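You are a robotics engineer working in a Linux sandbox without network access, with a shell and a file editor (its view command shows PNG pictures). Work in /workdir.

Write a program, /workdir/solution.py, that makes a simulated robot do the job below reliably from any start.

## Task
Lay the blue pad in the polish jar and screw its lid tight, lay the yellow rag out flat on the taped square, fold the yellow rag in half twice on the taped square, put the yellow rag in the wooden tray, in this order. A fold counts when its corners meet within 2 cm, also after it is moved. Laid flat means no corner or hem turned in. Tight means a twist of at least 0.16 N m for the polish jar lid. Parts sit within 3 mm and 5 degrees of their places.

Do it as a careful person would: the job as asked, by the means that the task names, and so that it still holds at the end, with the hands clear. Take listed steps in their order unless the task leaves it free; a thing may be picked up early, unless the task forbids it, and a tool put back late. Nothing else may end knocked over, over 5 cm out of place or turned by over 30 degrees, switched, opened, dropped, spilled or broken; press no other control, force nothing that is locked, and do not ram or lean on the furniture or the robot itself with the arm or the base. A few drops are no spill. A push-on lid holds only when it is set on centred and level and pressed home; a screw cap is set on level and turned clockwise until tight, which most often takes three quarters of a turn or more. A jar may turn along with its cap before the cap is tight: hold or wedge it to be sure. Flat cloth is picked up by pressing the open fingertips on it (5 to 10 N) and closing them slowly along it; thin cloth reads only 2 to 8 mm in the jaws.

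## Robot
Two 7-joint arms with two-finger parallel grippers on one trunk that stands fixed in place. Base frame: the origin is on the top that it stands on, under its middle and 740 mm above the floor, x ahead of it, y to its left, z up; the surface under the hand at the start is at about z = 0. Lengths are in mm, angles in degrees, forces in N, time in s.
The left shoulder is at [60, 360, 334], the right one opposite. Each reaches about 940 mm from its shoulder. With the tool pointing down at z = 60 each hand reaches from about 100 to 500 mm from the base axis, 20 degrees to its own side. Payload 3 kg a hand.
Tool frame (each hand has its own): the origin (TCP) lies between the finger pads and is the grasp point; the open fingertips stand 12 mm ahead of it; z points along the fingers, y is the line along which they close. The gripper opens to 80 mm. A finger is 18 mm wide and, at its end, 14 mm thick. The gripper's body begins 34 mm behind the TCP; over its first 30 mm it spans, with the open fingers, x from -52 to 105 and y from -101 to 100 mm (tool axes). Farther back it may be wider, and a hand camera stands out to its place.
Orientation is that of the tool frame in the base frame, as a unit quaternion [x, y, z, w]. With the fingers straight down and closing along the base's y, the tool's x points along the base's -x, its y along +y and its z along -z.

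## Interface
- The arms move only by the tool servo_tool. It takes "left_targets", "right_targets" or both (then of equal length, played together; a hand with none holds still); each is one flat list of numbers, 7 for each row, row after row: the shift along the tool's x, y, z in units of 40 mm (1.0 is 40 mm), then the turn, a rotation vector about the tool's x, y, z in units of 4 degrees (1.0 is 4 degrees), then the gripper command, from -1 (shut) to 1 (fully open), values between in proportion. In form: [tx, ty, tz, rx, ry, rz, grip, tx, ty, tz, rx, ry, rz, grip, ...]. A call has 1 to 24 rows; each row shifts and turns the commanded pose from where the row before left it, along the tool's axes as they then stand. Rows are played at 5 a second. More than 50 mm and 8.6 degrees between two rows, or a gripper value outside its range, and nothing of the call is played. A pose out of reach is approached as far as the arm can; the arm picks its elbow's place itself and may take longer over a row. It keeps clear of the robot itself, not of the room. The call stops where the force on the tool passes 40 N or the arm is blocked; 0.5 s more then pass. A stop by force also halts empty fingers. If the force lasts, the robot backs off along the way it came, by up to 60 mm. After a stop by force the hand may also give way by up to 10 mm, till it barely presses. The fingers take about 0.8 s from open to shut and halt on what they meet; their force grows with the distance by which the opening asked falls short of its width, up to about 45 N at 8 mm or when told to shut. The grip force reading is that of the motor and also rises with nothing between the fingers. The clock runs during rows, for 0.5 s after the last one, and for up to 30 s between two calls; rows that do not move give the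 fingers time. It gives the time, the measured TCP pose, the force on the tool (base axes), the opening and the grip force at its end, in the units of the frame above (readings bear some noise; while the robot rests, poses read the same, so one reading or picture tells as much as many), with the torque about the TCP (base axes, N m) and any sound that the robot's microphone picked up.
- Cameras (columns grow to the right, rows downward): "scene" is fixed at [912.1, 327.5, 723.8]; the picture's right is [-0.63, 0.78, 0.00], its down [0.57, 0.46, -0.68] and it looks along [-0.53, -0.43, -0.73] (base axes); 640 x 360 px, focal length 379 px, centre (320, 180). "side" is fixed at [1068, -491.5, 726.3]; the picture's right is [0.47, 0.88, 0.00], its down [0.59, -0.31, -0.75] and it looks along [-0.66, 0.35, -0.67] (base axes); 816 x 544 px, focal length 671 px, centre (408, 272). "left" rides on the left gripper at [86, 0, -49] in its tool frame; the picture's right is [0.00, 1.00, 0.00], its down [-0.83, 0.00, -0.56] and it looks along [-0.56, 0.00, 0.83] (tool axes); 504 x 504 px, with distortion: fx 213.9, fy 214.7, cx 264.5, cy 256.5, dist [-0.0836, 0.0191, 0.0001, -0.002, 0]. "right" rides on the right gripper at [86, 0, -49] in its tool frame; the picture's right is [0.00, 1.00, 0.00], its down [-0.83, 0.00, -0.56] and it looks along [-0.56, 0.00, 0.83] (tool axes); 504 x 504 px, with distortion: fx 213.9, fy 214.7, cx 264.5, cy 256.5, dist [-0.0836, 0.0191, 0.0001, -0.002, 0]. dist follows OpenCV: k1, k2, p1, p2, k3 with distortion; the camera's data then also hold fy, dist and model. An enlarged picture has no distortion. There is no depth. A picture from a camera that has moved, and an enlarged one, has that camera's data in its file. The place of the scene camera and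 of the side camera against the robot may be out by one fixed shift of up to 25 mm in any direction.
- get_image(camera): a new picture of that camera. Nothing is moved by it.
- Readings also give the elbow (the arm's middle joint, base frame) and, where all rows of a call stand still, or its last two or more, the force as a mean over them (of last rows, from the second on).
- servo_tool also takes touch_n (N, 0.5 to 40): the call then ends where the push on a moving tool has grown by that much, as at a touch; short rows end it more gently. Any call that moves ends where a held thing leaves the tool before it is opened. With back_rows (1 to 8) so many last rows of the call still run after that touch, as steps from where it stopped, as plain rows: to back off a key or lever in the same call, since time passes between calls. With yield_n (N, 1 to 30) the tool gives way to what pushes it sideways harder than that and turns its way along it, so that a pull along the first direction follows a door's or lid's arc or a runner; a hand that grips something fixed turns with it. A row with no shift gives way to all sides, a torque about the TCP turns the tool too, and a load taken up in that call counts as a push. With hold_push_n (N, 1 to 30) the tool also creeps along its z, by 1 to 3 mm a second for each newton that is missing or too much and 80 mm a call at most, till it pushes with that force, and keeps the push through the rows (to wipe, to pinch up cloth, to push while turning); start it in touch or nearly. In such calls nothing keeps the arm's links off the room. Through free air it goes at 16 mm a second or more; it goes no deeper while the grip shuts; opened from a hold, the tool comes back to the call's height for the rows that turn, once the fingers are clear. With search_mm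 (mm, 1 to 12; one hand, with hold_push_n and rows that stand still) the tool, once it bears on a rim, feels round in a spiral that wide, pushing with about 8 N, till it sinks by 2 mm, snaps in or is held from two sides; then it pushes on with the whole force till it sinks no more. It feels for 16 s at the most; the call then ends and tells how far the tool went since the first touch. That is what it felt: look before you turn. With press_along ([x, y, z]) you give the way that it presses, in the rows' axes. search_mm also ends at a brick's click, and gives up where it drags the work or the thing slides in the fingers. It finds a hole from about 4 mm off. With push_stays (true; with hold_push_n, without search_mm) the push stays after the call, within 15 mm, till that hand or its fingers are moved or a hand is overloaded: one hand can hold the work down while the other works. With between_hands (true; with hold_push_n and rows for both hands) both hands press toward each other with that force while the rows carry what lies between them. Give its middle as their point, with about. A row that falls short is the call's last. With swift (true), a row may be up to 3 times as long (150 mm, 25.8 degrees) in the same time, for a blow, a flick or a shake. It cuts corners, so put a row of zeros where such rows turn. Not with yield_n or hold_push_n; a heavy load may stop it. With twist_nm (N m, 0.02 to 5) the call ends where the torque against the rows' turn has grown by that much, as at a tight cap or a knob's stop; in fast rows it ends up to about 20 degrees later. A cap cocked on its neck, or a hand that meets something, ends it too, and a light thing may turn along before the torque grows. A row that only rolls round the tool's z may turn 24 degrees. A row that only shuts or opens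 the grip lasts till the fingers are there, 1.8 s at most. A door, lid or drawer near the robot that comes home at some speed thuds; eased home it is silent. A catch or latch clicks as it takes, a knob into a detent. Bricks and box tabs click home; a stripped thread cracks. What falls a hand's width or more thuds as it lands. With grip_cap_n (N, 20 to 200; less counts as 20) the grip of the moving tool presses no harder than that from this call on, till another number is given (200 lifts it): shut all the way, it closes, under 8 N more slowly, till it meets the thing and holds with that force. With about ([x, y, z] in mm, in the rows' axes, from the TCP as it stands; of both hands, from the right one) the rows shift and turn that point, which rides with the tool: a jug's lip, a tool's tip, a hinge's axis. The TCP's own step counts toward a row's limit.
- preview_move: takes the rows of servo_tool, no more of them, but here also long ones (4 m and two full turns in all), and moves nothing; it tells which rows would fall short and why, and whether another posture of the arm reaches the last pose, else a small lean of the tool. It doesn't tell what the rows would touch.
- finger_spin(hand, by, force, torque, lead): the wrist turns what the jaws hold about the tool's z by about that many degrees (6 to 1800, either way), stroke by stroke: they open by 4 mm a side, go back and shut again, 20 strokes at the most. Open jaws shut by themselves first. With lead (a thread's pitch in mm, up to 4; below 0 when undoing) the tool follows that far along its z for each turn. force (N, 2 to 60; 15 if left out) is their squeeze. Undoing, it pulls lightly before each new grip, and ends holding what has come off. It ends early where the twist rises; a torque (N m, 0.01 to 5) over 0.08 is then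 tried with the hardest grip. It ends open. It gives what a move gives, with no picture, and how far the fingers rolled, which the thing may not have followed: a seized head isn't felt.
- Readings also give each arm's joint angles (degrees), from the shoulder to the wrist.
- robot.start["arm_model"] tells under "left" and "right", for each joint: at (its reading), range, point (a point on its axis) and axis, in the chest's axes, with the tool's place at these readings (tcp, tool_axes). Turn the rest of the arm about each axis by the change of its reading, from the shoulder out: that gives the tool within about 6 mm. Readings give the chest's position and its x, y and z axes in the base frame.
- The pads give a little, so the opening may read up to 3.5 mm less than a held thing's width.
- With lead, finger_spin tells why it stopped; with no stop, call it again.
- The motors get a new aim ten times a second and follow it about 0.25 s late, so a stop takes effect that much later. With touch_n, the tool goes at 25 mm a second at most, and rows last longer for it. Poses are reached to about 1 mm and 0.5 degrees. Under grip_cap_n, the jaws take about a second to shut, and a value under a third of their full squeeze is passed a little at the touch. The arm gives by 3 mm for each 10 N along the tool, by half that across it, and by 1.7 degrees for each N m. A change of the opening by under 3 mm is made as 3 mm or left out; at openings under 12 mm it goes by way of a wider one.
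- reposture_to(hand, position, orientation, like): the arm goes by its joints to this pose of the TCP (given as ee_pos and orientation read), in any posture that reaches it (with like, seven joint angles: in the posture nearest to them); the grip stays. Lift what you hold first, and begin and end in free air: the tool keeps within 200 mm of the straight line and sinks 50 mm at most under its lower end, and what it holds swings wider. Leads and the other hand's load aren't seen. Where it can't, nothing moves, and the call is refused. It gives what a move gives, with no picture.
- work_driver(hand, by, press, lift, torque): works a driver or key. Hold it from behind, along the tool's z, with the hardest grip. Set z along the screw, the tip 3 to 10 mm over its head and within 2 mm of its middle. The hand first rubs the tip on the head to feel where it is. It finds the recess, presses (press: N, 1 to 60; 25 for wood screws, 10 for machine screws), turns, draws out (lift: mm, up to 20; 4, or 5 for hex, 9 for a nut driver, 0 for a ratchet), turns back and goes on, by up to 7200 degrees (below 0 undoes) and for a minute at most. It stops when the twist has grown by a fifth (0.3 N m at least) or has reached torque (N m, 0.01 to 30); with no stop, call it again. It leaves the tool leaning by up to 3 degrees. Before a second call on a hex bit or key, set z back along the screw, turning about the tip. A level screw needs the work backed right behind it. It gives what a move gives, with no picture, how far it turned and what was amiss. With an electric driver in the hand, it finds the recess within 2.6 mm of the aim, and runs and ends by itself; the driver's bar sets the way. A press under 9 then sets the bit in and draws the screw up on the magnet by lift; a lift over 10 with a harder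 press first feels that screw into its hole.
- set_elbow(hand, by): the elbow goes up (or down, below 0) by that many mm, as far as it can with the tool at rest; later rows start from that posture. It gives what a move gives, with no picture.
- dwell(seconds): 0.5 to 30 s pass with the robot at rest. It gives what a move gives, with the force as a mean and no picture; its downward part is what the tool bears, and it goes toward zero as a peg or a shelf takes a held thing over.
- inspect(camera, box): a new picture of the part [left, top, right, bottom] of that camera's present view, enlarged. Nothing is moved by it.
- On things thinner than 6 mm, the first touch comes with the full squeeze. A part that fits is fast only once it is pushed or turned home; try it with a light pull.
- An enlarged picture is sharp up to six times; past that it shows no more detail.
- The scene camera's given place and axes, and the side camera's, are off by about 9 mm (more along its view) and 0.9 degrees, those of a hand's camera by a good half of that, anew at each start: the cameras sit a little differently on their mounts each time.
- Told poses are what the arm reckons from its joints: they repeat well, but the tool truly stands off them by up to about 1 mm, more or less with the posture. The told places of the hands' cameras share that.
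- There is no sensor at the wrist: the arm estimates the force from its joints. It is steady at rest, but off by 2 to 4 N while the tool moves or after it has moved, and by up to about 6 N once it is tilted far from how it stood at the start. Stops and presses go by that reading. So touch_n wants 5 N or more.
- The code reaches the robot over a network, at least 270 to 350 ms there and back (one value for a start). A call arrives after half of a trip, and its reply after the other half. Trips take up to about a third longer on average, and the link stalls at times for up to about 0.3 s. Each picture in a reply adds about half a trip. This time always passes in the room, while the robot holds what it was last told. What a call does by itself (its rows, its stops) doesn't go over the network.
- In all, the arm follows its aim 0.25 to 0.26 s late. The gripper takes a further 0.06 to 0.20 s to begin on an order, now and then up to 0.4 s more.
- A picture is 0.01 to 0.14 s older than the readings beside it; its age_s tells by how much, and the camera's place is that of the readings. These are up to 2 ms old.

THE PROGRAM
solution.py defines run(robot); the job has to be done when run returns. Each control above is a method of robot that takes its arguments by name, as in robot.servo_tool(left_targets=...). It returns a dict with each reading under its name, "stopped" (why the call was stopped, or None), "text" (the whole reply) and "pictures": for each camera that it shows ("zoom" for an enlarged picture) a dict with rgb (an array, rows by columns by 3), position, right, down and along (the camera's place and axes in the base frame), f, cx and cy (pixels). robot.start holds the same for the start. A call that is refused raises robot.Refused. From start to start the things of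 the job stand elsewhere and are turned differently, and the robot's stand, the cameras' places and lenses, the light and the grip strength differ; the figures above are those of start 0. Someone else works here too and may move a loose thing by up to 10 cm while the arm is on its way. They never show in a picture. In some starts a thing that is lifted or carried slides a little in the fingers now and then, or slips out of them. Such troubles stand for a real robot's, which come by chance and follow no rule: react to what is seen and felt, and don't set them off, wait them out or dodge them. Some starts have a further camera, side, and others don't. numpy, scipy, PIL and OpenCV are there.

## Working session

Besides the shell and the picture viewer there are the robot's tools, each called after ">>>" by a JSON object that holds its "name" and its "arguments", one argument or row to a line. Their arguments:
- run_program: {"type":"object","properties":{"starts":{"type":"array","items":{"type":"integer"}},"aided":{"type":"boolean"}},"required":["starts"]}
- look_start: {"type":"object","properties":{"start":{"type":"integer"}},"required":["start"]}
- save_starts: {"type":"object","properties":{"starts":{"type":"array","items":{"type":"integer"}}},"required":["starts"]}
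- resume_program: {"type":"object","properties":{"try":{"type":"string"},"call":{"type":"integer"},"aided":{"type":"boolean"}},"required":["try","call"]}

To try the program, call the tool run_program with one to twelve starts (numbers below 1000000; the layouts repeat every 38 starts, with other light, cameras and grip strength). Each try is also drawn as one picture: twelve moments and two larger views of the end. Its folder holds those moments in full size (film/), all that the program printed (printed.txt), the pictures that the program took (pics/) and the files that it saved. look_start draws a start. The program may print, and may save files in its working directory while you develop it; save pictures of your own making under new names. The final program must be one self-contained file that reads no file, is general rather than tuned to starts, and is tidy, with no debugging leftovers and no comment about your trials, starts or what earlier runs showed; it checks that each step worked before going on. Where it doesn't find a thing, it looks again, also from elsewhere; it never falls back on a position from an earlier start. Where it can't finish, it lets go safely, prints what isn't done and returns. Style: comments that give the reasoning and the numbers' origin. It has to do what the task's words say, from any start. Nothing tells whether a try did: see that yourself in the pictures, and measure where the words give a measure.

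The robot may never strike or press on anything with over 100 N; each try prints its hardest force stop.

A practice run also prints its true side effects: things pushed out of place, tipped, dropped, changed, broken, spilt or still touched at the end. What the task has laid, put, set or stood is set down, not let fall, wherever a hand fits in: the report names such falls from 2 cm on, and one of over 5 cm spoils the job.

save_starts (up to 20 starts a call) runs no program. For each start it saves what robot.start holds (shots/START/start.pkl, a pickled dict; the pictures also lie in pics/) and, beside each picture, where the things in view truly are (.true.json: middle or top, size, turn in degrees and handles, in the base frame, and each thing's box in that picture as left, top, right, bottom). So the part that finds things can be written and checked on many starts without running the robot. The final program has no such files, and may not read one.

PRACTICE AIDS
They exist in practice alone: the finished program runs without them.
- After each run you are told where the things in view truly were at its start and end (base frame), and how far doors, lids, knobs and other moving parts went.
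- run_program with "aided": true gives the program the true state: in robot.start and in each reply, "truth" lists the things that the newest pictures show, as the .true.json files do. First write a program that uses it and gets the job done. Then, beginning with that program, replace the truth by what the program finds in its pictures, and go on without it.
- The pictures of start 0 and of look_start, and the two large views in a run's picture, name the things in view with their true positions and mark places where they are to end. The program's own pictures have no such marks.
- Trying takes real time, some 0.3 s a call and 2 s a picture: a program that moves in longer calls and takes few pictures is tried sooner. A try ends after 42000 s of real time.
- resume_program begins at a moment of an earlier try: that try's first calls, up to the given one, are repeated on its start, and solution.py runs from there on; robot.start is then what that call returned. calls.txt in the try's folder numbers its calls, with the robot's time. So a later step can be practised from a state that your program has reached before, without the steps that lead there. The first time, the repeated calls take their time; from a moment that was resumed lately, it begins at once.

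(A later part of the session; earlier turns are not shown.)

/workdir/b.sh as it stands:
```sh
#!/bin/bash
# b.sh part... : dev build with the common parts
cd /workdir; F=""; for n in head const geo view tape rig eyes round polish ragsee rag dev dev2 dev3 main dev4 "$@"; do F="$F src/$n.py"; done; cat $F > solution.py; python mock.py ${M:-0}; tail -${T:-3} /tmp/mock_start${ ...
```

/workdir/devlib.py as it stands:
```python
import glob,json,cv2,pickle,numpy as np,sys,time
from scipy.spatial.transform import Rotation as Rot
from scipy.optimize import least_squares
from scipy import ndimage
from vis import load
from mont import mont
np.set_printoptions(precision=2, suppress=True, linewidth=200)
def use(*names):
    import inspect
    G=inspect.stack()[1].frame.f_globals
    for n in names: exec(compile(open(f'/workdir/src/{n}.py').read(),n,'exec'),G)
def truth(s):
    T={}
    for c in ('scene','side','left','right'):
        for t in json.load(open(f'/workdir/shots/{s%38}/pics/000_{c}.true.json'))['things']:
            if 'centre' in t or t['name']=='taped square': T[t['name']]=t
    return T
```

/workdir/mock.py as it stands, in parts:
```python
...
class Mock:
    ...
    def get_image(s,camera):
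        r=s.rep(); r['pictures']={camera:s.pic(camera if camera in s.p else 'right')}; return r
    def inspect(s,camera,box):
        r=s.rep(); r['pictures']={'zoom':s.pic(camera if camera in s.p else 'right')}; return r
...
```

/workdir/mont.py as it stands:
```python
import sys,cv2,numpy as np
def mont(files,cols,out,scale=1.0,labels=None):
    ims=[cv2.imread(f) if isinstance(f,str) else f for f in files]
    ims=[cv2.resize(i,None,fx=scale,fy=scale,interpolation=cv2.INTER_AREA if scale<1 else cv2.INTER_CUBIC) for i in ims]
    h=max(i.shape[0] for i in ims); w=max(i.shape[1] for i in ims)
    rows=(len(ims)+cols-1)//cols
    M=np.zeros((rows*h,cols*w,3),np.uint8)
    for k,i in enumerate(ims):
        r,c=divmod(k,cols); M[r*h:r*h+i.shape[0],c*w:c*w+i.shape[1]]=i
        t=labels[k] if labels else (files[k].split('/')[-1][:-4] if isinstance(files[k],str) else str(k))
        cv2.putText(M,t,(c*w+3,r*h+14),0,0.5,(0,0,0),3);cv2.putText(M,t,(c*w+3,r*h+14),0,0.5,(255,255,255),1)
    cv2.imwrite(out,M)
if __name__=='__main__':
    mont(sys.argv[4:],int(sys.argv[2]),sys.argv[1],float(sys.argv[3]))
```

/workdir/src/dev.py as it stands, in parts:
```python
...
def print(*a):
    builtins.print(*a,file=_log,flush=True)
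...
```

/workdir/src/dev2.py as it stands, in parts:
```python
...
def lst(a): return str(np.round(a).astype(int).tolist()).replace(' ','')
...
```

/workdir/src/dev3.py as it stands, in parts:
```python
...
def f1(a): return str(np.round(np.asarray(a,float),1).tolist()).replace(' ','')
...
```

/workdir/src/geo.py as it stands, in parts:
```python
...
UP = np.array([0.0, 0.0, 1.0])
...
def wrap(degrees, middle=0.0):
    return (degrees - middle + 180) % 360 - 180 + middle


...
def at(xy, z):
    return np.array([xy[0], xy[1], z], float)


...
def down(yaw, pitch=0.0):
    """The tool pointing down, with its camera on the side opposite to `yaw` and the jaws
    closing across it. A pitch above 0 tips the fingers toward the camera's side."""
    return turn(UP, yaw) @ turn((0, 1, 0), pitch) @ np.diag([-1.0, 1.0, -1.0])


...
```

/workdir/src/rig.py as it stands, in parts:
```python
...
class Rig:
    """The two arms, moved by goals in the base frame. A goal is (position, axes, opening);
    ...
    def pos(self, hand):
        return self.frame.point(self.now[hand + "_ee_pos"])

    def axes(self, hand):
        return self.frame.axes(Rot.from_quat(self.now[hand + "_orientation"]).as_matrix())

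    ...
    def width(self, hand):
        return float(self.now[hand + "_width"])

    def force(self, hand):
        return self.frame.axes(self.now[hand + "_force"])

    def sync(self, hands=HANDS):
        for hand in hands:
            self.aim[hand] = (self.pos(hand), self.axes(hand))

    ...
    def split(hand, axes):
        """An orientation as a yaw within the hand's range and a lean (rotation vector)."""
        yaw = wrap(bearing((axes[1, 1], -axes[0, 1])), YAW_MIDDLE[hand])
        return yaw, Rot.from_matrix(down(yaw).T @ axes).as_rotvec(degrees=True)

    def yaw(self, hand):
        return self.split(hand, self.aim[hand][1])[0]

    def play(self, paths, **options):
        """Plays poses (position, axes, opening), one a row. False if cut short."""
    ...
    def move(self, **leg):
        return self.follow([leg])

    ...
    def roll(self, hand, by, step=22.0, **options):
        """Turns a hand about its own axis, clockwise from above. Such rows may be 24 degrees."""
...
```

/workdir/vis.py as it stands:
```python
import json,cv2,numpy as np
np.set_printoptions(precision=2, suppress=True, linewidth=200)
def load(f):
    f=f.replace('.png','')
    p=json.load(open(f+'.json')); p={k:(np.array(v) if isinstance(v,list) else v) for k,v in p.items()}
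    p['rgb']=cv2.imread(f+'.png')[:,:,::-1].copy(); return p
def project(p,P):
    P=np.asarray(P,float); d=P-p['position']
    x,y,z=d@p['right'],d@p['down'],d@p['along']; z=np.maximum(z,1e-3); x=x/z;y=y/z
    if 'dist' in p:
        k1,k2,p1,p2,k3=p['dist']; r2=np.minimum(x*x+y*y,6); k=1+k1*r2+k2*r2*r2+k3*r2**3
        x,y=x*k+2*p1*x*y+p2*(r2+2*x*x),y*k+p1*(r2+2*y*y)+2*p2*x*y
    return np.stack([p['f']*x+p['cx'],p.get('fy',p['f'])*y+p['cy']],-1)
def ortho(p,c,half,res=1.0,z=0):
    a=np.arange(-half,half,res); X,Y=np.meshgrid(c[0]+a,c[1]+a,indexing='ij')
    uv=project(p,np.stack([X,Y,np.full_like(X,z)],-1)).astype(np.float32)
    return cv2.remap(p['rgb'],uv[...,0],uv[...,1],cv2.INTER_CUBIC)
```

View /tmp/a.png

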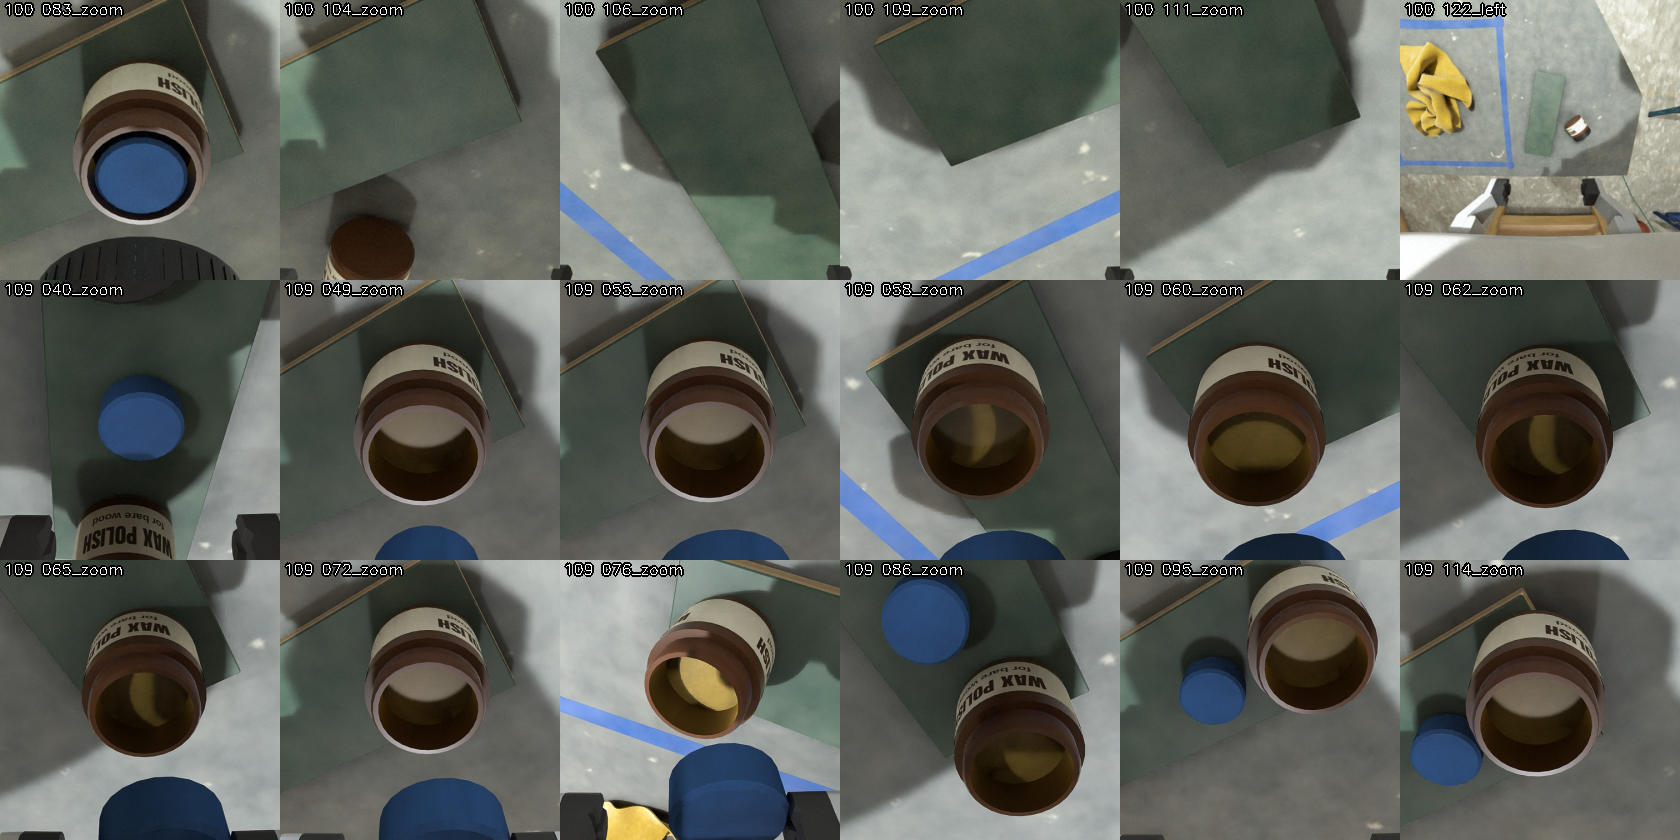

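```bash
cd /workdir; grep -E '^ T |stroke|gripped.*w5' runs/037_start{38,40,45}/log.txt | sed -E 's|runs/037_start||; s|/log.txt:||' | cut -c1-100 | head -90; grep -l -E 'laid t' runs/*/log.txt | wc -l; grep -h -E 'laid t' runs/03[0-7]*/log.txt | cut -c1-130 | head -40
```

```text
38  gripped t95 [170.5,310.2,22.7] F[0,-2,0] M0.05 w52.8 g19 
38 T push5 rel-37.0 jar-62 z23.0
38 T push 10 rel-105.0 jar-63 z23.0 M-0.08
38 T push 20 rel-130.0 jar-108 z22.0 M0.08
38 T push 30 rel-137.0 jar-164 z22.0 M0.11
38 T lifted rel-137.0 jar-80 z22.0
38 T reach [True, True, True] [ 2. -2. -1.]
38 T held w50.8 rel-137.0 jar-80 z22.0
38 T 3 rel-137.0 jar-80 z22.0 Ml0.18 Mr0.06
38 T 3 rel-140.0 jar-80 z22.0 Ml0.27 Mr0.01
38 T 3 rel-143.0 jar-80 z22.0 Ml0.26 Mr0.24
38 T 3 rel-146.0 jar-80 z22.0 Ml0.32 Mr0.04
38 T 3 rel-146.0 jar-81 z22.0 Ml0.58 Mr-0.27
38 T 3 rel-147.0 jar-82 z22.0 Ml0.68 Mr-0.10
38 T 4 rel-147.0 jar-82 z22.0 Ml0.63 Mr0.08
38 T 4 rel-147.0 jar-82 z22.0 Ml0.54 Mr-0.07
38 T 5 rel-146.0 jar-82 z22.0 Ml0.37 Mr0.18
38 T 5 rel-146.0 jar-82 z22.0 Ml0.24 Mr0.07
38 T -8 rel-140.0 jar-81 z22.0 Ml-0.33 Mr0.92
38 T -5 rel-135.0 jar-81 z22.0 Ml-0.36 Mr0.77
38 T -5 rel-131.0 jar-80 z22.0 Ml-0.33 Mr0.75
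38 T -5 rel-126.0 jar-80 z23.0 Ml-0.22 Mr0.62
38 T -10 rel-115.0 jar-81 z23.0 Ml0.07 Mr0.36
38  stroke t236 [-11.7,330.0,66.7] F[-1,-2,21] M0.22 w52.8 g20 jar[-12,330,37] y-11 t0 pad[-1,1,16] 
38  stroke t250 [-11.9,329.3,64.3] F[0,-3,18] M-0.04 w52.4 g19 jar[-13,332,37] y48 t0 pad[-2,0,16] y
38  stroke t264 [-10.5,328.9,61.2] F[1,-1,28] M0.26 w53.2 g20 jar[-10,328,37] y-71 t0 pad[0,2,16] y-
40  gripped t93 [141.6,316.4,27.0] F[0,-1,0] M0.20 w52.3 g20 
40 T push5 rel96.0 jar34 z23.0
40 T push 10 rel91.0 jar-30 z23.0 M0.06
40 T push 20 rel87.0 jar-96 z22.0 M0.23
40 T push 30 rel82.0 jar-158 z22.0 M0.31
40 T lifted rel82.0 jar-159 z22.0
40 T reach [True, True, True] [-0. -1. -0.]
40 T held w51.2 rel82.0 jar-159 z22.0
40 T 3 rel81.0 jar-160 z22.0 Ml0.31 Mr-0.08
40 T 3 rel78.0 jar-160 z22.0 Ml0.52 Mr-0.15
40 T 3 rel75.0 jar-160 z22.0 Ml0.51 Mr-0.17
40 T 3 rel72.0 jar-160 z21.0 Ml0.52 Mr-0.11
40 T 3 rel71.0 jar-161 z22.0 Ml0.74 Mr-0.39
40 T 3 rel71.0 jar-164 z22.0 Ml0.68 Mr-0.34
40 T 4 rel71.0 jar-168 z21.0 Ml0.45 Mr-0.27
40 T 4 rel71.0 jar-169 z22.0 Ml0.61 Mr-0.41
40 T 5 rel71.0 jar-169 z22.0 Ml0.52 Mr-0.24
40 T 5 rel71.0 jar-169 z22.0 Ml0.27 Mr-0.22
40 T -8 rel77.0 jar-168 z22.0 Ml-0.29 Mr0.22
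40 T -5 rel82.0 jar-168 z22.0 Ml-0.19 Mr0.07
40 T -5 rel87.0 jar-168 z22.0 Ml-0.15 Mr0.04
40 T -5 rel92.0 jar-168 z23.0 Ml0.08 Mr0.00
40 T -10 rel102.0 jar-168 z23.0 Ml0.04 Mr-0.02
40  stroke t245 [-16.7,311.0,66.2] F[-1,-6,20] M0.02 w52.5 g20 jar[-16,310,37] y-96 t1 pad[2,1,16] y
40  stroke t257 [-15.7,311.9,66.7] F[1,-1,4] M0.10 w52.9 g20 jar[-16,312,38] y172 t0 pad[1,-1,15] y-
40  stroke t266 [-11.5,309.4,60.7] F[-3,-8,42] M0.48 w53.1 g20 jar[-11,309,37] y53 t1 pad[-1,0,16] y
45  gripped t100 [154.7,318.2,25.8] F[2,0,1] M0.01 w52.7 g35 
45 T push5 rel3.0 jar47 z23.0
45 T push 10 rel2.0 jar-21 z23.0 M-0.07
45 T push 20 rel-6.0 jar-83 z22.0 M0.08
45 T push 30 rel-14.0 jar-145 z22.0 M0.07
45 T lifted rel-14.0 jar-146 z22.0
45 T reach [True, True, True] [-3. -1.  1.]
45 T held w50.6 rel-14.0 jar-146 z22.0
45 T 3 rel-16.0 jar-146 z22.0 Ml0.27 Mr-0.45
45 T 3 rel-19.0 jar-146 z22.0 Ml0.30 Mr-0.54
45 T 3 rel-20.0 jar-147 z21.0 Ml0.43 Mr-0.74
45 T 3 rel-20.0 jar-147 z22.0 Ml0.42 Mr-0.70
45 T 3 rel-20.0 jar-147 z22.0 Ml0.48 Mr-0.54
45 T 3 rel-20.0 jar-147 z22.0 Ml0.37 Mr-0.64
45 T 4 rel-20.0 jar-148 z22.0 Ml0.81 Mr-1.15
45 T 4 rel-20.0 jar-150 z22.0 Ml1.03 Mr-1.38
45 T 5 rel-21.0 jar-151 z22.0 Ml1.08 Mr-1.43
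45 T 5 rel-21.0 jar-151 z22.0 Ml0.94 Mr-1.20
45 T -8 rel-18.0 jar-149 z22.0 Ml-0.37 Mr0.09
45 T -5 rel-13.0 jar-149 z22.0 Ml-0.48 Mr0.28
45 T -5 rel-8.0 jar-149 z22.0 Ml-0.44 Mr0.17
45 T -5 rel-2.0 jar-149 z22.0 Ml-0.33 Mr0.04
45 T -10 rel9.0 jar-150 z23.0 Ml-0.11 Mr-0.16
45  stroke t236 [-46.4,318.9,69.3] F[2,0,20] M-0.09 w51.8 g35 jar[-45,314,37] y-79 t0 pad[1,0,16] y-
45  stroke t251 [-47.1,318.4,69.2] F[1,-1,20] M0.13 w52.6 g35 jar[-47,317,37] y-22 t0 pad[1,0,16] y-
45  stroke t264 [-45.0,318.0,69.3] F[-1,-2,30] M0.00 w52.2 g35 jar[-45,320,37] y-146 t0 pad[0,-2,16]
36
  laid t58 [-14.3,328.5,137.4] F[0,1,-1] M0.03 w42.0 g0 jar[-12,331,38] y161 t0 pad[1,1,15] y12 t0
  laid t59 [-53.4,333.5,136.4] F[1,0,-1] M-0.05 w41.6 g0 jar[-55,334,38] y164 t0 pad[2,0,15] y-123 t0
  laid t97 [-18.4,352.1,136.3] F[0,-1,-2] M0.01 w41.9 g0 jar[-19,352,38] y83 t0
  laid t58 [-1.7,299.4,137.0] F[-1,-1,-1] M-0.08 w41.8 g0 jar[-2,298,38] y176 t0 pad[-1,-1,15] y3 t0
  laid t63 [-20.8,313.4,134.8] F[-2,0,0] M0.07 w42.5 g0 jar[-19,314,38] y174 t0 pad[0,-1,15] y1 t0
  laid t63 [-21.1,290.5,137.1] F[0,2,2] M-0.10 w41.7 g0 jar[-21,290,38] y-180 t0 pad[0,2,15] y65 t0
  laid t66 [14.6,323.4,137.9] F[-1,1,0] M0.07 w41.9 g0 jar[13,323,38] y177 t0 pad[-1,1,15] y5 t0
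  laid t68 [-56.0,326.9,135.9] F[0,-1,1] M0.00 w42.5 g0 jar[-56,328,38] y173 t0 pad[-1,0,15] y7 t0
  laid t63 [-16.6,286.5,134.8] F[1,-1,1] M0.02 w41.9 g0 jar[-14,288,38] y-163 t0 pad[2,1,15] y-8 t0
  laid t58 [-46.1,318.1,135.1] F[-1,2,-2] M0.19 w42.4 g0 jar[-46,318,38] y180 t0 pad[0,2,15] y-6 t0
  laid t62 [-53.6,331.4,136.3] F[-1,1,-1] M-0.12 w42.2 g0 jar[-54,331,38] y173 t0 pad[-1,0,15] y1 t0
  laid t69 [3.0,325.3,136.2] F[0,-1,0] M0.02 w41.8 g0 jar[3,326,38] y166 t0 pad[-2,-1,15] y9 t0
  laid t67 [-14.1,329.3,135.4] F[2,-1,2] M-0.14 w42.2 g0 jar[-13,327,38] y161 t0 pad[-2,0,15] y-106 t0
  laid t109 [-54.3,331.8,138.1] F[0,-1,-3] M-0.28 w41.7 g0 jar[-54,334,38] y164 t0 pad[-1,-2,15] y-9 t0
  laid t66 [-19.0,313.5,135.4] F[1,-1,-1] M0.25 w42.4 g0 jar[-18,315,38] y174 t0 pad[1,-1,15] y-119 t0
  laid t68 [-29.5,307.3,135.2] F[1,1,-2] M-0.03 w42.2 g0 jar[-29,306,38] y174 t0 pad[-1,1,15] y-119 t0
  laid t68 [-57.5,326.5,135.9] F[1,0,0] M-0.10 w41.8 g0 jar[-56,328,38] y173 t0 pad[0,0,15] y-118 t0
  laid t71 [-47.9,319.5,136.9] F[1,0,-2] M-0.19 w42.4 g0 jar[-47,320,38] y180 t0 pad[-1,0,15] y-125 t0
  laid t67 [-53.8,329.4,136.0] F[1,0,-2] M-0.27 w42.6 g0 jar[-53,330,38] y173 t0 pad[0,1,15] y-118 t0
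  laid t129 [3.7,326.0,136.0] F[2,-1,0] M-0.17 w42.2 g0 jar[3,326,38] y166 t0 pad[2,1,15] y-111 t0
  laid t66 [16.4,312.1,136.9] F[-1,0,-2] M0.05 w42.1 g0 jar[17,312,38] y173 t0 pad[1,1,23] y-147 t30
  laid t125 [101.5,330.7,135.7] F[0,0,0] M-0.03 w41.6 g0 jar[102,332,38] y70 t0 pad[-1,-2,15] y-15 t0
  laid t65 [-21.1,289.7,135.6] F[-1,0,0] M-0.03 w41.9 g0 jar[-19,289,38] y-180 t0 pad[-1,-1,15] y-153 t0
  laid t67 [13.7,323.2,136.8] F[-1,0,-2] M0.17 w42.5 g0 jar[14,323,38] y177 t0 pad[-2,-1,15] y-123 t0
```

```bash
cd /workdir; cat > src/m34.py <<'E'
def run(robot):
    g=Rig(robot); n=[0]
    def show(tag):
        r=robot.inspect(camera='left',box=[130,250,400,504]); cv2.imwrite('x%02d.png'%n[0],np.asarray(r['pictures']['zoom']['rgb'],'u1')[...,::-1]); n[0]+=1
        T={t['name']:t for t in robot.get_image(camera='left')['truth']}; p=T.get('blue polish pad'); j=T.get('polish jar')
        print(tag,'w%.1f g%.1f'%(g.width('left'),g.now['left_finger_force']),*((f1((np.array(p['centre'])-g.pos('left'))@g.axes('left')),p['tilt']) if p else ()),j and j['centre'])
    try:
        show('start')
        g.move(left=(None,None,70),rest=2); show('70')
        g.move(left=(None,None,33),rest=2); show('33')
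        g.move(left=(None,None,50),rest=2); show('50')
        g.move(left=(None,None,27),rest=2); show('27')
        g.move(left=(None,None,50),rest=2); show('50')
        g.move(left=(None,None,18),rest=2); show('18')
        g.move(left=(None,None,50),rest=2); show('50')
    except Exception: print(__import__('traceback').format_exc())
E
./b.sh m34; grep -h -E '^SAW' runs/042_start10[1-8]/log.txt runs/042_start11*/log.txt runs/037*/log.txt | awk '{print $3,$7}' | sort | awk '{a[$1]=a[$1]" "$2} END{for(k in a)print k,a[k]}'
```

```text
mock ok 23 calls 10 s
50 w50.0 g1.0 [-5.3,-7.7,287.0] 0 [467.0, 188.0, 38.0]
18 w18.0 g1.0 [-5.3,-7.7,287.0] 0 [467.0, 188.0, 38.0]
50 w50.0 g1.0 [-5.3,-7.7,287.0] 0 [467.0, 188.0, 38.0]
jar  0.48 0.50 0.50 0.50 0.51 0.52 0.52 0.52 0.52 0.53 0.53 0.54 0.54 0.54 0.55 0.55 0.56 0.56 0.57 0.57 0.57 0.58 0.58 0.58 0.59 0.59 0.59 0.60 0.60 0.60 0.61 0.61 0.61 0.61 0.63 0.63 0.64 0.64 0.65 0.67 0.68 0.69 0.69 0.70 0.70 0.71 0.72 0.72 0.73 0.74
pad  0.18 0.32 0.34 0.40 0.43 0.43 0.44 0.46 0.46 0.47 0.47 0.48 0.49 0.49 0.49 0.50 0.51 0.52 0.53 0.53 0.53 0.54 0.57 0.59 0.60 0.61 0.63
lid  0.30 0.33 0.35 0.36 0.36 0.39 0.39 0.39 0.40 0.40 0.42 0.42 0.43 0.44 0.44 0.44 0.44 0.45 0.45 0.45 0.47 0.47 0.47 0.47 0.47 0.47 0.48 0.48 0.49 0.49 0.50 0.50 0.50 0.50 0.51 0.51 0.51 0.51 0.52 0.52 0.54 0.56 0.57 0.58
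```

>>> {"name": "resume_program", "arguments": {
  "try": "042_start109",
  "call": 42,
  "aided": true
}}

```text
start 109: the program ran to its end; ended at 92 s after 24 calls; force stops 0; side effects: none; picture: runs/043_start109/film.png
truly, at the start (base frame, mm): polish jar middle [455.0, 160.0, 38.0], turned 174.0 degrees; blue polish pad middle [535.0, 152.0, 20.0], turned 174.0 degrees; polish jar lid middle [610.0, 159.0, 19.0], turned 120.0 degrees; yellow rag middle [422.0, -135.0, 19.0], its own corners [[529.0, -167.0, 1.0], [496.0, -86.0, 1.0], [446.0, -42.0, 24.0], [284.0, -226.0, 2.0]], 29% lying open; taped square top [430.0, -140.0, 0.0], turned 90.0 degrees; wooden tray top [482.0, -485.0, 6.0], turned 88.0 degrees; polish board middle [535.0, 152.0, 6.0], turned 174.0 degrees; wooden tray middle [482.0, -485.0, 20.0], turned 88.0 degrees
truly, at the end (base frame, mm): polish jar middle [453.0, 160.0, 38.0], turned 174.0 degrees; blue polish pad middle [455.0, 160.0, 53.0], turned 55.0 degrees; polish jar lid middle [610.0, 159.0, 19.0], turned 120.0 degrees; yellow rag middle [422.0, -135.0, 19.0], its own corners [[529.0, -167.0, 1.0], [496.0, -86.0, 1.0], [446.0, -42.0, 24.0], [284.0, -226.0, 2.0]], 29% lying open; taped square top [430.0, -140.0, 0.0], turned 90.0 degrees; wooden tray top [482.0, -485.0, 6.0], turned 88.0 degrees; polish board middle [535.0, 152.0, 6.0], turned 174.0 degrees; wooden tray middle [482.0, -485.0, 20.0], turned 88.0 degrees
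```

```bash
cd /workdir; cat runs/043_start109/log.txt; python - <<'E'
from devlib import *
import cv2,glob
F=sorted(glob.glob('runs/043_start109/x*.png'))
mont([cv2.resize(cv2.imread(f),(380,360),interpolation=cv2.INTER_AREA) for f in F],4,'/tmp/a.png',1.0,'start 70 33 50 27 50 18 50'.split())
E
```

```text
start w41.8 g0.1 [-0.1,4.1,13.8] 3 [453.0, 160.0, 38.0]
70 w69.9 g0.2 [-0.2,18.0,13.6] 3 [453.0, 160.0, 38.0]
33 w33.1 g0.3 [0.1,-0.6,13.5] 3 [453.0, 160.0, 38.0]
50 w50.2 g0.0 [-0.0,8.1,14.5] 1 [453.0, 160.0, 38.0]
27 w27.0 g0.1 [-0.9,0.1,83.4] 0 [453.0, 160.0, 38.0]
50 w49.8 g0.0 [-1.0,0.0,83.3] 0 [453.0, 160.0, 38.0]
18 w17.9 g0.1 [-0.9,-0.1,83.7] 0 [453.0, 160.0, 38.0]
50 w49.8 g0.1 [-0.9,-0.1,83.7] 0 [453.0, 160.0, 38.0]
```

View /tmp/a.png

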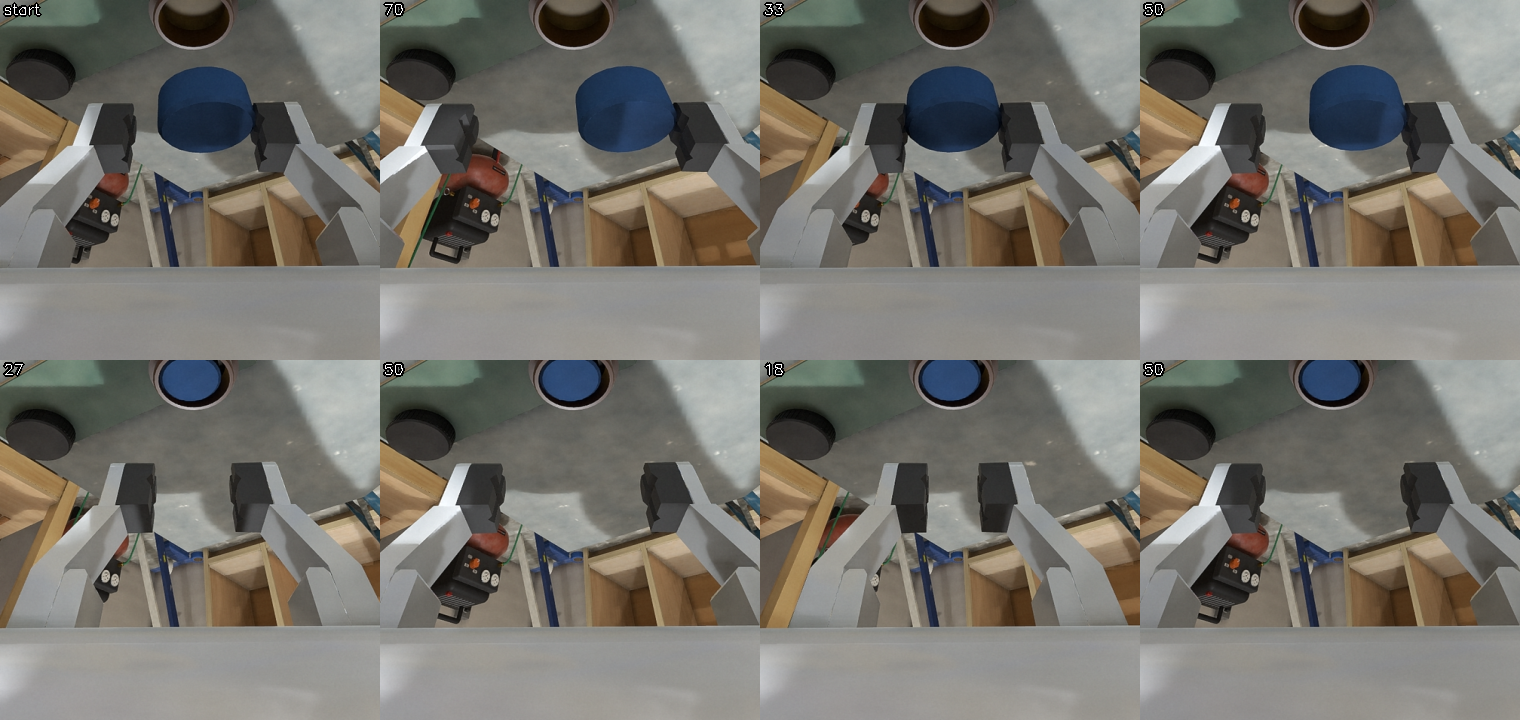

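```bash
cd /workdir; cat > src/m34.py <<'E'
def run(robot):
    g=Rig(robot)
    def show(tag):
        T={t['name']:t for t in robot.get_image(camera='left')['truth']}; l=T.get('polish jar lid'); j=T.get('polish jar')
        print(tag,f1(g.pos('left')),'yaw%d'%g.yaw('left'),'F'+lst(g.force('left')),'M%.2f'%g.now['left_moment'][2],*(('lid',l['centre'],l['yaw'],'jar',j['yaw'],j['tilt'],'rel',wrap(l['yaw']-j['yaw'])) if l and j else ()))
    try:
        show('start'); p=g.pos('left'); top=63+3
        g.move(left=(at(p,top+20),),step=15); g.opening['left']=24; g.roll('left',g.yaw('left')-55); show('up')
        g.move(left=(at(p,top+12),down(55)),step=3); show('near')
        for push in (10,20,27,27):
            g.play({'left':[(*g.aim['left'],24)]*3},hold_push_n=push); g.sync(['left']); show(' pressed')
            g.roll('left',70,10,hold_push_n=push); g.sync(['left']); show('push %d'%push)
        g.move(left=(g.pos('left')+60*UP,),step=10); show('end')
    except Exception: print(__import__('traceback').format_exc())
E
T=1 ./b.sh m34
```

```text
mock ok 24 calls 23 s
end [536.7,170.7,138.0] yaw-224 F[0,0,0] M0.00 lid [649.0, 168.0, 16.0] 90.0 jar 161.0 0 rel -71.0
```

>>> {"name": "resume_program", "arguments": {
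  "try": "042_start100",
  "call": 74,
  "aided": true
}}

```text
start 100: the program ran to its end; ended at 157 s after 24 calls; force stops 0; side effects: none; picture: runs/044_start100/film.png
truly, at the start (base frame, mm): polish jar middle [444.0, 184.0, 38.0], turned 170.0 degrees; blue polish pad middle [523.0, 170.0, 20.0], turned 170.0 degrees; polish jar lid middle [629.0, 195.0, 15.0], turned 2.0 degrees; yellow rag middle [472.0, -135.0, 19.0], its own corners [[579.0, -167.0, 1.0], [546.0, -86.0, 1.0], [496.0, -42.0, 24.0], [334.0, -226.0, 2.0]], 29% lying open; taped square top [480.0, -140.0, 0.0], turned 90.0 degrees; wooden tray top [526.0, -500.0, 6.0], turned 94.0 degrees; polish board middle [523.0, 170.0, 6.0], turned 170.0 degrees; wooden tray middle [526.0, -500.0, 20.0], turned 94.0 degrees
truly, at the end (base frame, mm): polish jar middle [446.0, 184.0, 38.0], turned 88.0 degrees; blue polish pad middle [448.0, 183.0, 53.0], turned -27.0 degrees; polish jar lid middle [446.0, 184.0, 60.0], turned -159.0 degrees; yellow rag middle [472.0, -135.0, 19.0], its own corners [[579.0, -167.0, 1.0], [546.0, -86.0, 1.0], [496.0, -42.0, 24.0], [334.0, -226.0, 2.0]], 29% lying open; taped square top [480.0, -140.0, 0.0], turned 90.0 degrees; wooden tray top [526.0, -500.0, 6.0], turned 94.0 degrees; polish board middle [523.0, 170.0, 6.0], turned 170.0 degrees; wooden tray middle [526.0, -500.0, 20.0], turned 94.0 degrees
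```

```bash
cd /workdir; cat runs/044_start100/log.txt; grep -h -E '^SEEN.*\| [HQ]|^  G ' runs/042*/log.txt | sed -E 's/SEEN t[0-9]+ //; s/ A[0-9.]+ \|//' | cut -c1-110
```

```text
start [443.7,184.5,63.3] yaw-250 F[0,-1,0] M0.16 lid [444.0, 185.0, 60.0] 121.0 jar 2.0 0 rel 119.0
up [443.8,184.8,85.9] yaw54 F[0,1,2] M0.01 lid [444.0, 185.0, 60.0] 121.0 jar 2.0 0 rel 119.0
near [443.8,184.7,79.2] yaw55 F[0,1,5] M0.04 lid [445.0, 185.0, 60.0] 121.0 jar 2.0 0 rel 119.0
 pressed [444.0,184.6,79.1] yaw55 F[-2,2,10] M0.02 lid [445.0, 185.0, 60.0] 121.0 jar 2.0 0 rel 119.0
push 10 [444.2,184.5,79.1] yaw-14 F[1,-1,9] M-0.06 lid [445.0, 184.0, 60.0] 51.0 jar -67.0 0 rel 118.0
 pressed [444.5,184.4,78.8] yaw-14 F[-2,-1,20] M-0.06 lid [445.0, 184.0, 59.0] 51.0 jar -67.0 0 rel 118.0
push 20 [446.1,183.6,78.9] yaw-84 F[0,0,22] M0.04 lid [446.0, 183.0, 59.0] -19.0 jar -137.0 0 rel 118.0
 pressed [446.2,183.8,78.8] yaw-84 F[-1,-1,27] M-0.02 lid [446.0, 183.0, 59.0] -19.0 jar -137.0 0 rel 118.0
push 27 [446.2,183.7,78.7] yaw-154 F[-1,0,28] M-0.09 lid [446.0, 184.0, 59.0] -89.0 jar 158.0 0 rel 113.0
 pressed [446.1,183.8,78.7] yaw-154 F[1,0,25] M-0.18 lid [446.0, 184.0, 59.0] -89.0 jar 158.0 0 rel 113.0
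push 27 [446.5,183.3,78.6] yaw-224 F[-1,-1,28] M0.11 lid [447.0, 184.0, 59.0] -159.0 jar 88.0 0 rel 113.0
end [443.7,184.3,129.7] yaw-224 F[0,0,-1] M-0.12 lid [446.0, 184.0, 60.0] -159.0 jar 88.0 0 rel 113.0
[335,189,335,189] s2 H far[-2,-3] near[-1,1] top 11
  G w3.6 5.2
[173,188,169,190] s2 Q u[11,0,-4,-1] v[-4,0,-1,-1] max 15 z[1,3,4,6] top 18
[191,176,189,172] s3 Q u[4,0,-3,1] v[-2,0,0,0] max 8 z[7,8,10,14] top 22
[335,188,335,187] s4 H far[0,-3] near[-2,-1] top 13
  G w6.0 5.4
[171,187,168,189] s2 Q u[8,0,-4,-3] v[-2,0,-1,0] max 14 z[1,1,3,11] top 17
[188,174,189,174] s3 Q u[6,0,-2,1] v[-2,0,-2,-1] max 11 z[7,7,9,17] top 22
[333,188,337,186] s5 H far[-6,-6] near[-2,-3] top 16
  G w4.0 5.0
[172,188,171,188] s3 Q u[12,0,-5,-1] v[-4,0,2,-1] max 21 z[3,2,1,20] top 20
[188,174,190,174] s2 Q u[4,0,-3,1] v[-3,0,1,0] max 17 z[9,9,10,26] top 26
[373,169,370,167] s5 H far[6,-7] near[5,-4] top 13
  G w2.5 4.3
[192,172,191,162] s6 Q u[8,0,-8,-2] v[-10,0,-10,-10] max 16 z[1,1,6,7] top 28
[172,196,168,194] s9 Q u[2,0,-4,-2] v[-6,0,-8,-3] max 9 z[7,9,12,13] top 32
[370,168,372,168] s5 H far[8,-7] near[3,-3] top 12
  G w6.2 5.7
[193,167,191,171] s2 Q u[8,0,-7,-4] v[-10,0,-8,-10] max 15 z[1,2,2,7] top 20
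[170,194,169,194] s3 Q u[5,0,-6,-4] v[-9,0,-5,-4] max 11 z[7,8,9,13] top 24
[334,187,331,184] s11 H far[-1,13] near[3,-5] top 19
[336,187,334,187] s2 H far[1,-3] near[1,-3] top 10
  G w4.2 5.8
[171,187,172,187] s3 Q u[10,0,-4,0] v[-6,0,-2,-5] max 15 z[1,1,6,10] top 16
[188,176,190,172] s2 Q u[7,0,-1,-1] v[-5,0,-1,0] max 13 z[7,7,12,17] top 22
[371,169,373,168] s5 H far[7,-7] near[5,-4] top 14
  G w6.2 4.9
[192,169,191,170] s4 Q u[8,0,-4,0] v[-11,0,-11,-12] max 13 z[1,3,7,7] top 21
[168,189,169,195] s2 Q u[6,0,-5,-3] v[-8,0,-7,-4] max 12 z[7,9,13,14] top 25
[369,167,369,166] s3 H far[-2,-2] near[0,-3] top 12
  G w5.5 5.5
[192,168,189,168] s3 Q u[13,0,-3,-1] v[-6,0,-3,-4] max 17 z[1,1,7,8] top 19
[169,194,171,195] s2 Q u[9,0,-2,-1] v[-4,0,-2,0] max 13 z[7,7,12,15] top 24
[335,188,335,190] s6 H far[-3,-6] near[-3,-3] top 15
  G w3.3 4.8
[170,190,170,188] s3 Q u[14,0,-7,-5] v[-6,0,3,0] max 23 z[3,1,10,10] top 19
[188,174,190,173] s2 Q u[6,0,-1,0] v[-4,0,1,-2] max 13 z[9,9,19,19] top 22
```

```bash
cd /workdir; for s in 111 108; do grep -E '^SEEN' runs/042_start$s/log.txt | tail -3 | cut -c1-40; t=$(grep -E '^SEEN.*\| H' runs/042_start$s/log.txt | sed -E 's/SEEN t([0-9]+).*/\1/'); awk -v t=$t '$2>=t-1 && $2<t+60' runs/042_start$s/calls.txt | tr '\n' ';'; echo; done
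```

```text
SEEN t399 [335,188,335,190] s6 A63.6 | H
SEEN t438 [170,190,170,188] s3 A32.5 | Q
SEEN t470 [188,174,190,173] s2 A33.2 | Q
168 399.5 s reposture_to;169 399.8 s get_image;170 400.4 s inspect;171 401.1 s inspect;172 403.9 s servo_tool;173 405.1 s servo_tool;174 406.2 s servo_tool;175 407.4 s servo_tool;176 413.2 s servo_tool;177 414.8 s servo_tool;178 419.4 s servo_tool;179 421.7 s servo_tool;180 425.5 s servo_tool;181 430.5 s servo_tool;182 433.3 s servo_tool;183 435.9 s servo_tool;184 438.5 s reposture_to;185 438.8 s get_image;186 439.4 s inspect;187 443.1 s servo_tool;188 443.5 s get_image;189 447.6 s servo_tool;190 449.4 s servo_tool;191 453.4 s servo_tool;192 455.1 s servo_tool;193 456.4 s servo_tool;
SEEN t403 [369,167,369,166] s3 A62.4 | H
SEEN t453 [192,168,189,168] s3 A32.5 | Q
SEEN t485 [169,194,171,195] s2 A33.4 | Q
174 403.8 s reposture_to;175 404.2 s get_image;176 404.8 s inspect;177 405.5 s inspect;178 409.2 s servo_tool;179 411.6 s servo_tool;180 412.6 s servo_tool;181 413.9 s servo_tool;182 423.9 s servo_tool;183 425.6 s servo_tool;184 430.3 s servo_tool;185 432.5 s servo_tool;186 436.4 s servo_tool;187 442.6 s servo_tool;188 445.6 s servo_tool;189 448.7 s servo_tool;190 453.9 s reposture_to;191 454.3 s get_image;192 454.9 s inspect;193 458.7 s servo_tool;194 459.1 s get_image;
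```

```bash
cd /workdir; ls; ls src; wc -l src/*.py; cat b.sh
```

```text
b.sh
build.sh
cams.py
cl.py
cl2.sh
devlib.py
lg.sh
lk.py
mk_looks.py
mk_set.py
mock.py
mont.py
old
pics
pm.py
runs
shots
solution.py
sp.py
src
start0
strip.py
summ.py
t_cal.py
t_close.py
t_fit.py
t_fold.py
t_grip.py
t_h.py
t_jar.py
t_line.py
t_mid.py
t_out.py
t_pair.py
t_rag.py
vis.py
zm.sh
const.py
core0.py
dev.py
dev2.py
dev3.py
dev4.py
e1.py
e10.py
e12.py
e13.py
e14.py
e15.py
e16.py
e17.py
e18.py
e19.py
e2.py
e3.py
e4.py
e5.py
e6.py
e7.py
e7a.py
e8.py
e9.py
eyes.py
geo.py
head.py
m10.py
m11.py
m12.py
m13.py
m14.py
m15.py
m16.py
m17.py
m18.py
m19.py
m20.py
m21.py
m22.py
m23.py
m24.py
m25.py
m26.py
m27.py
m28.py
m29.py
m30.py
m31.py
m32.py
m33.py
m34.py
main.py
polish.py
rag.py
ragsee.py
rig.py
round.py
tape.py
view.py
    11 src/const.py
    76 src/core0.py
    19 src/dev.py
    52 src/dev2.py
    19 src/dev3.py
    23 src/dev4.py
    22 src/e1.py
    54 src/e10.py
    43 src/e12.py
    28 src/e13.py
    57 src/e14.py
    37 src/e15.py
    44 src/e16.py
    59 src/e17.py
    34 src/e18.py
    22 src/e19.py
    18 src/e2.py
    32 src/e3.py
    16 src/e4.py
    52 src/e5.py
    49 src/e6.py
    90 src/e7.py
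    14 src/e7a.py
    16 src/e8.py
    89 src/e9.py
    57 src/eyes.py
    74 src/geo.py
    17 src/head.py
    44 src/m10.py
    82 src/m11.py
    46 src/m12.py
    34 src/m13.py
    26 src/m14.py
    21 src/m15.py
    22 src/m16.py
    25 src/m17.py
     8 src/m18.py
    10 src/m19.py
     8 src/m20.py
    10 src/m21.py
    12 src/m22.py
     8 src/m23.py
     9 src/m24.py
    10 src/m25.py
    17 src/m26.py
    31 src/m27.py
    52 src/m28.py
    16 src/m29.py
    17 src/m30.py
    26 src/m31.py
    15 src/m32.py
     1 src/m33.py
    14 src/m34.py
    16 src/main.py
   220 src/polish.py
   394 src/rag.py
   117 src/ragsee.py
   184 src/rig.py
   122 src/round.py
   112 src/tape.py
    67 src/view.py
  2920 total
#!/bin/bash
# b.sh part... : dev build with the common parts
cd /workdir; F=""; for n in head const geo view tape rig eyes round polish ragsee rag dev dev2 dev3 main dev4 "$@"; do F="$F src/$n.py"; done; cat $F > solution.py; python mock.py ${M:-0}; tail -${T:-3} /tmp/mock_start${M:-0}/log.txt | cut -c1-170
```

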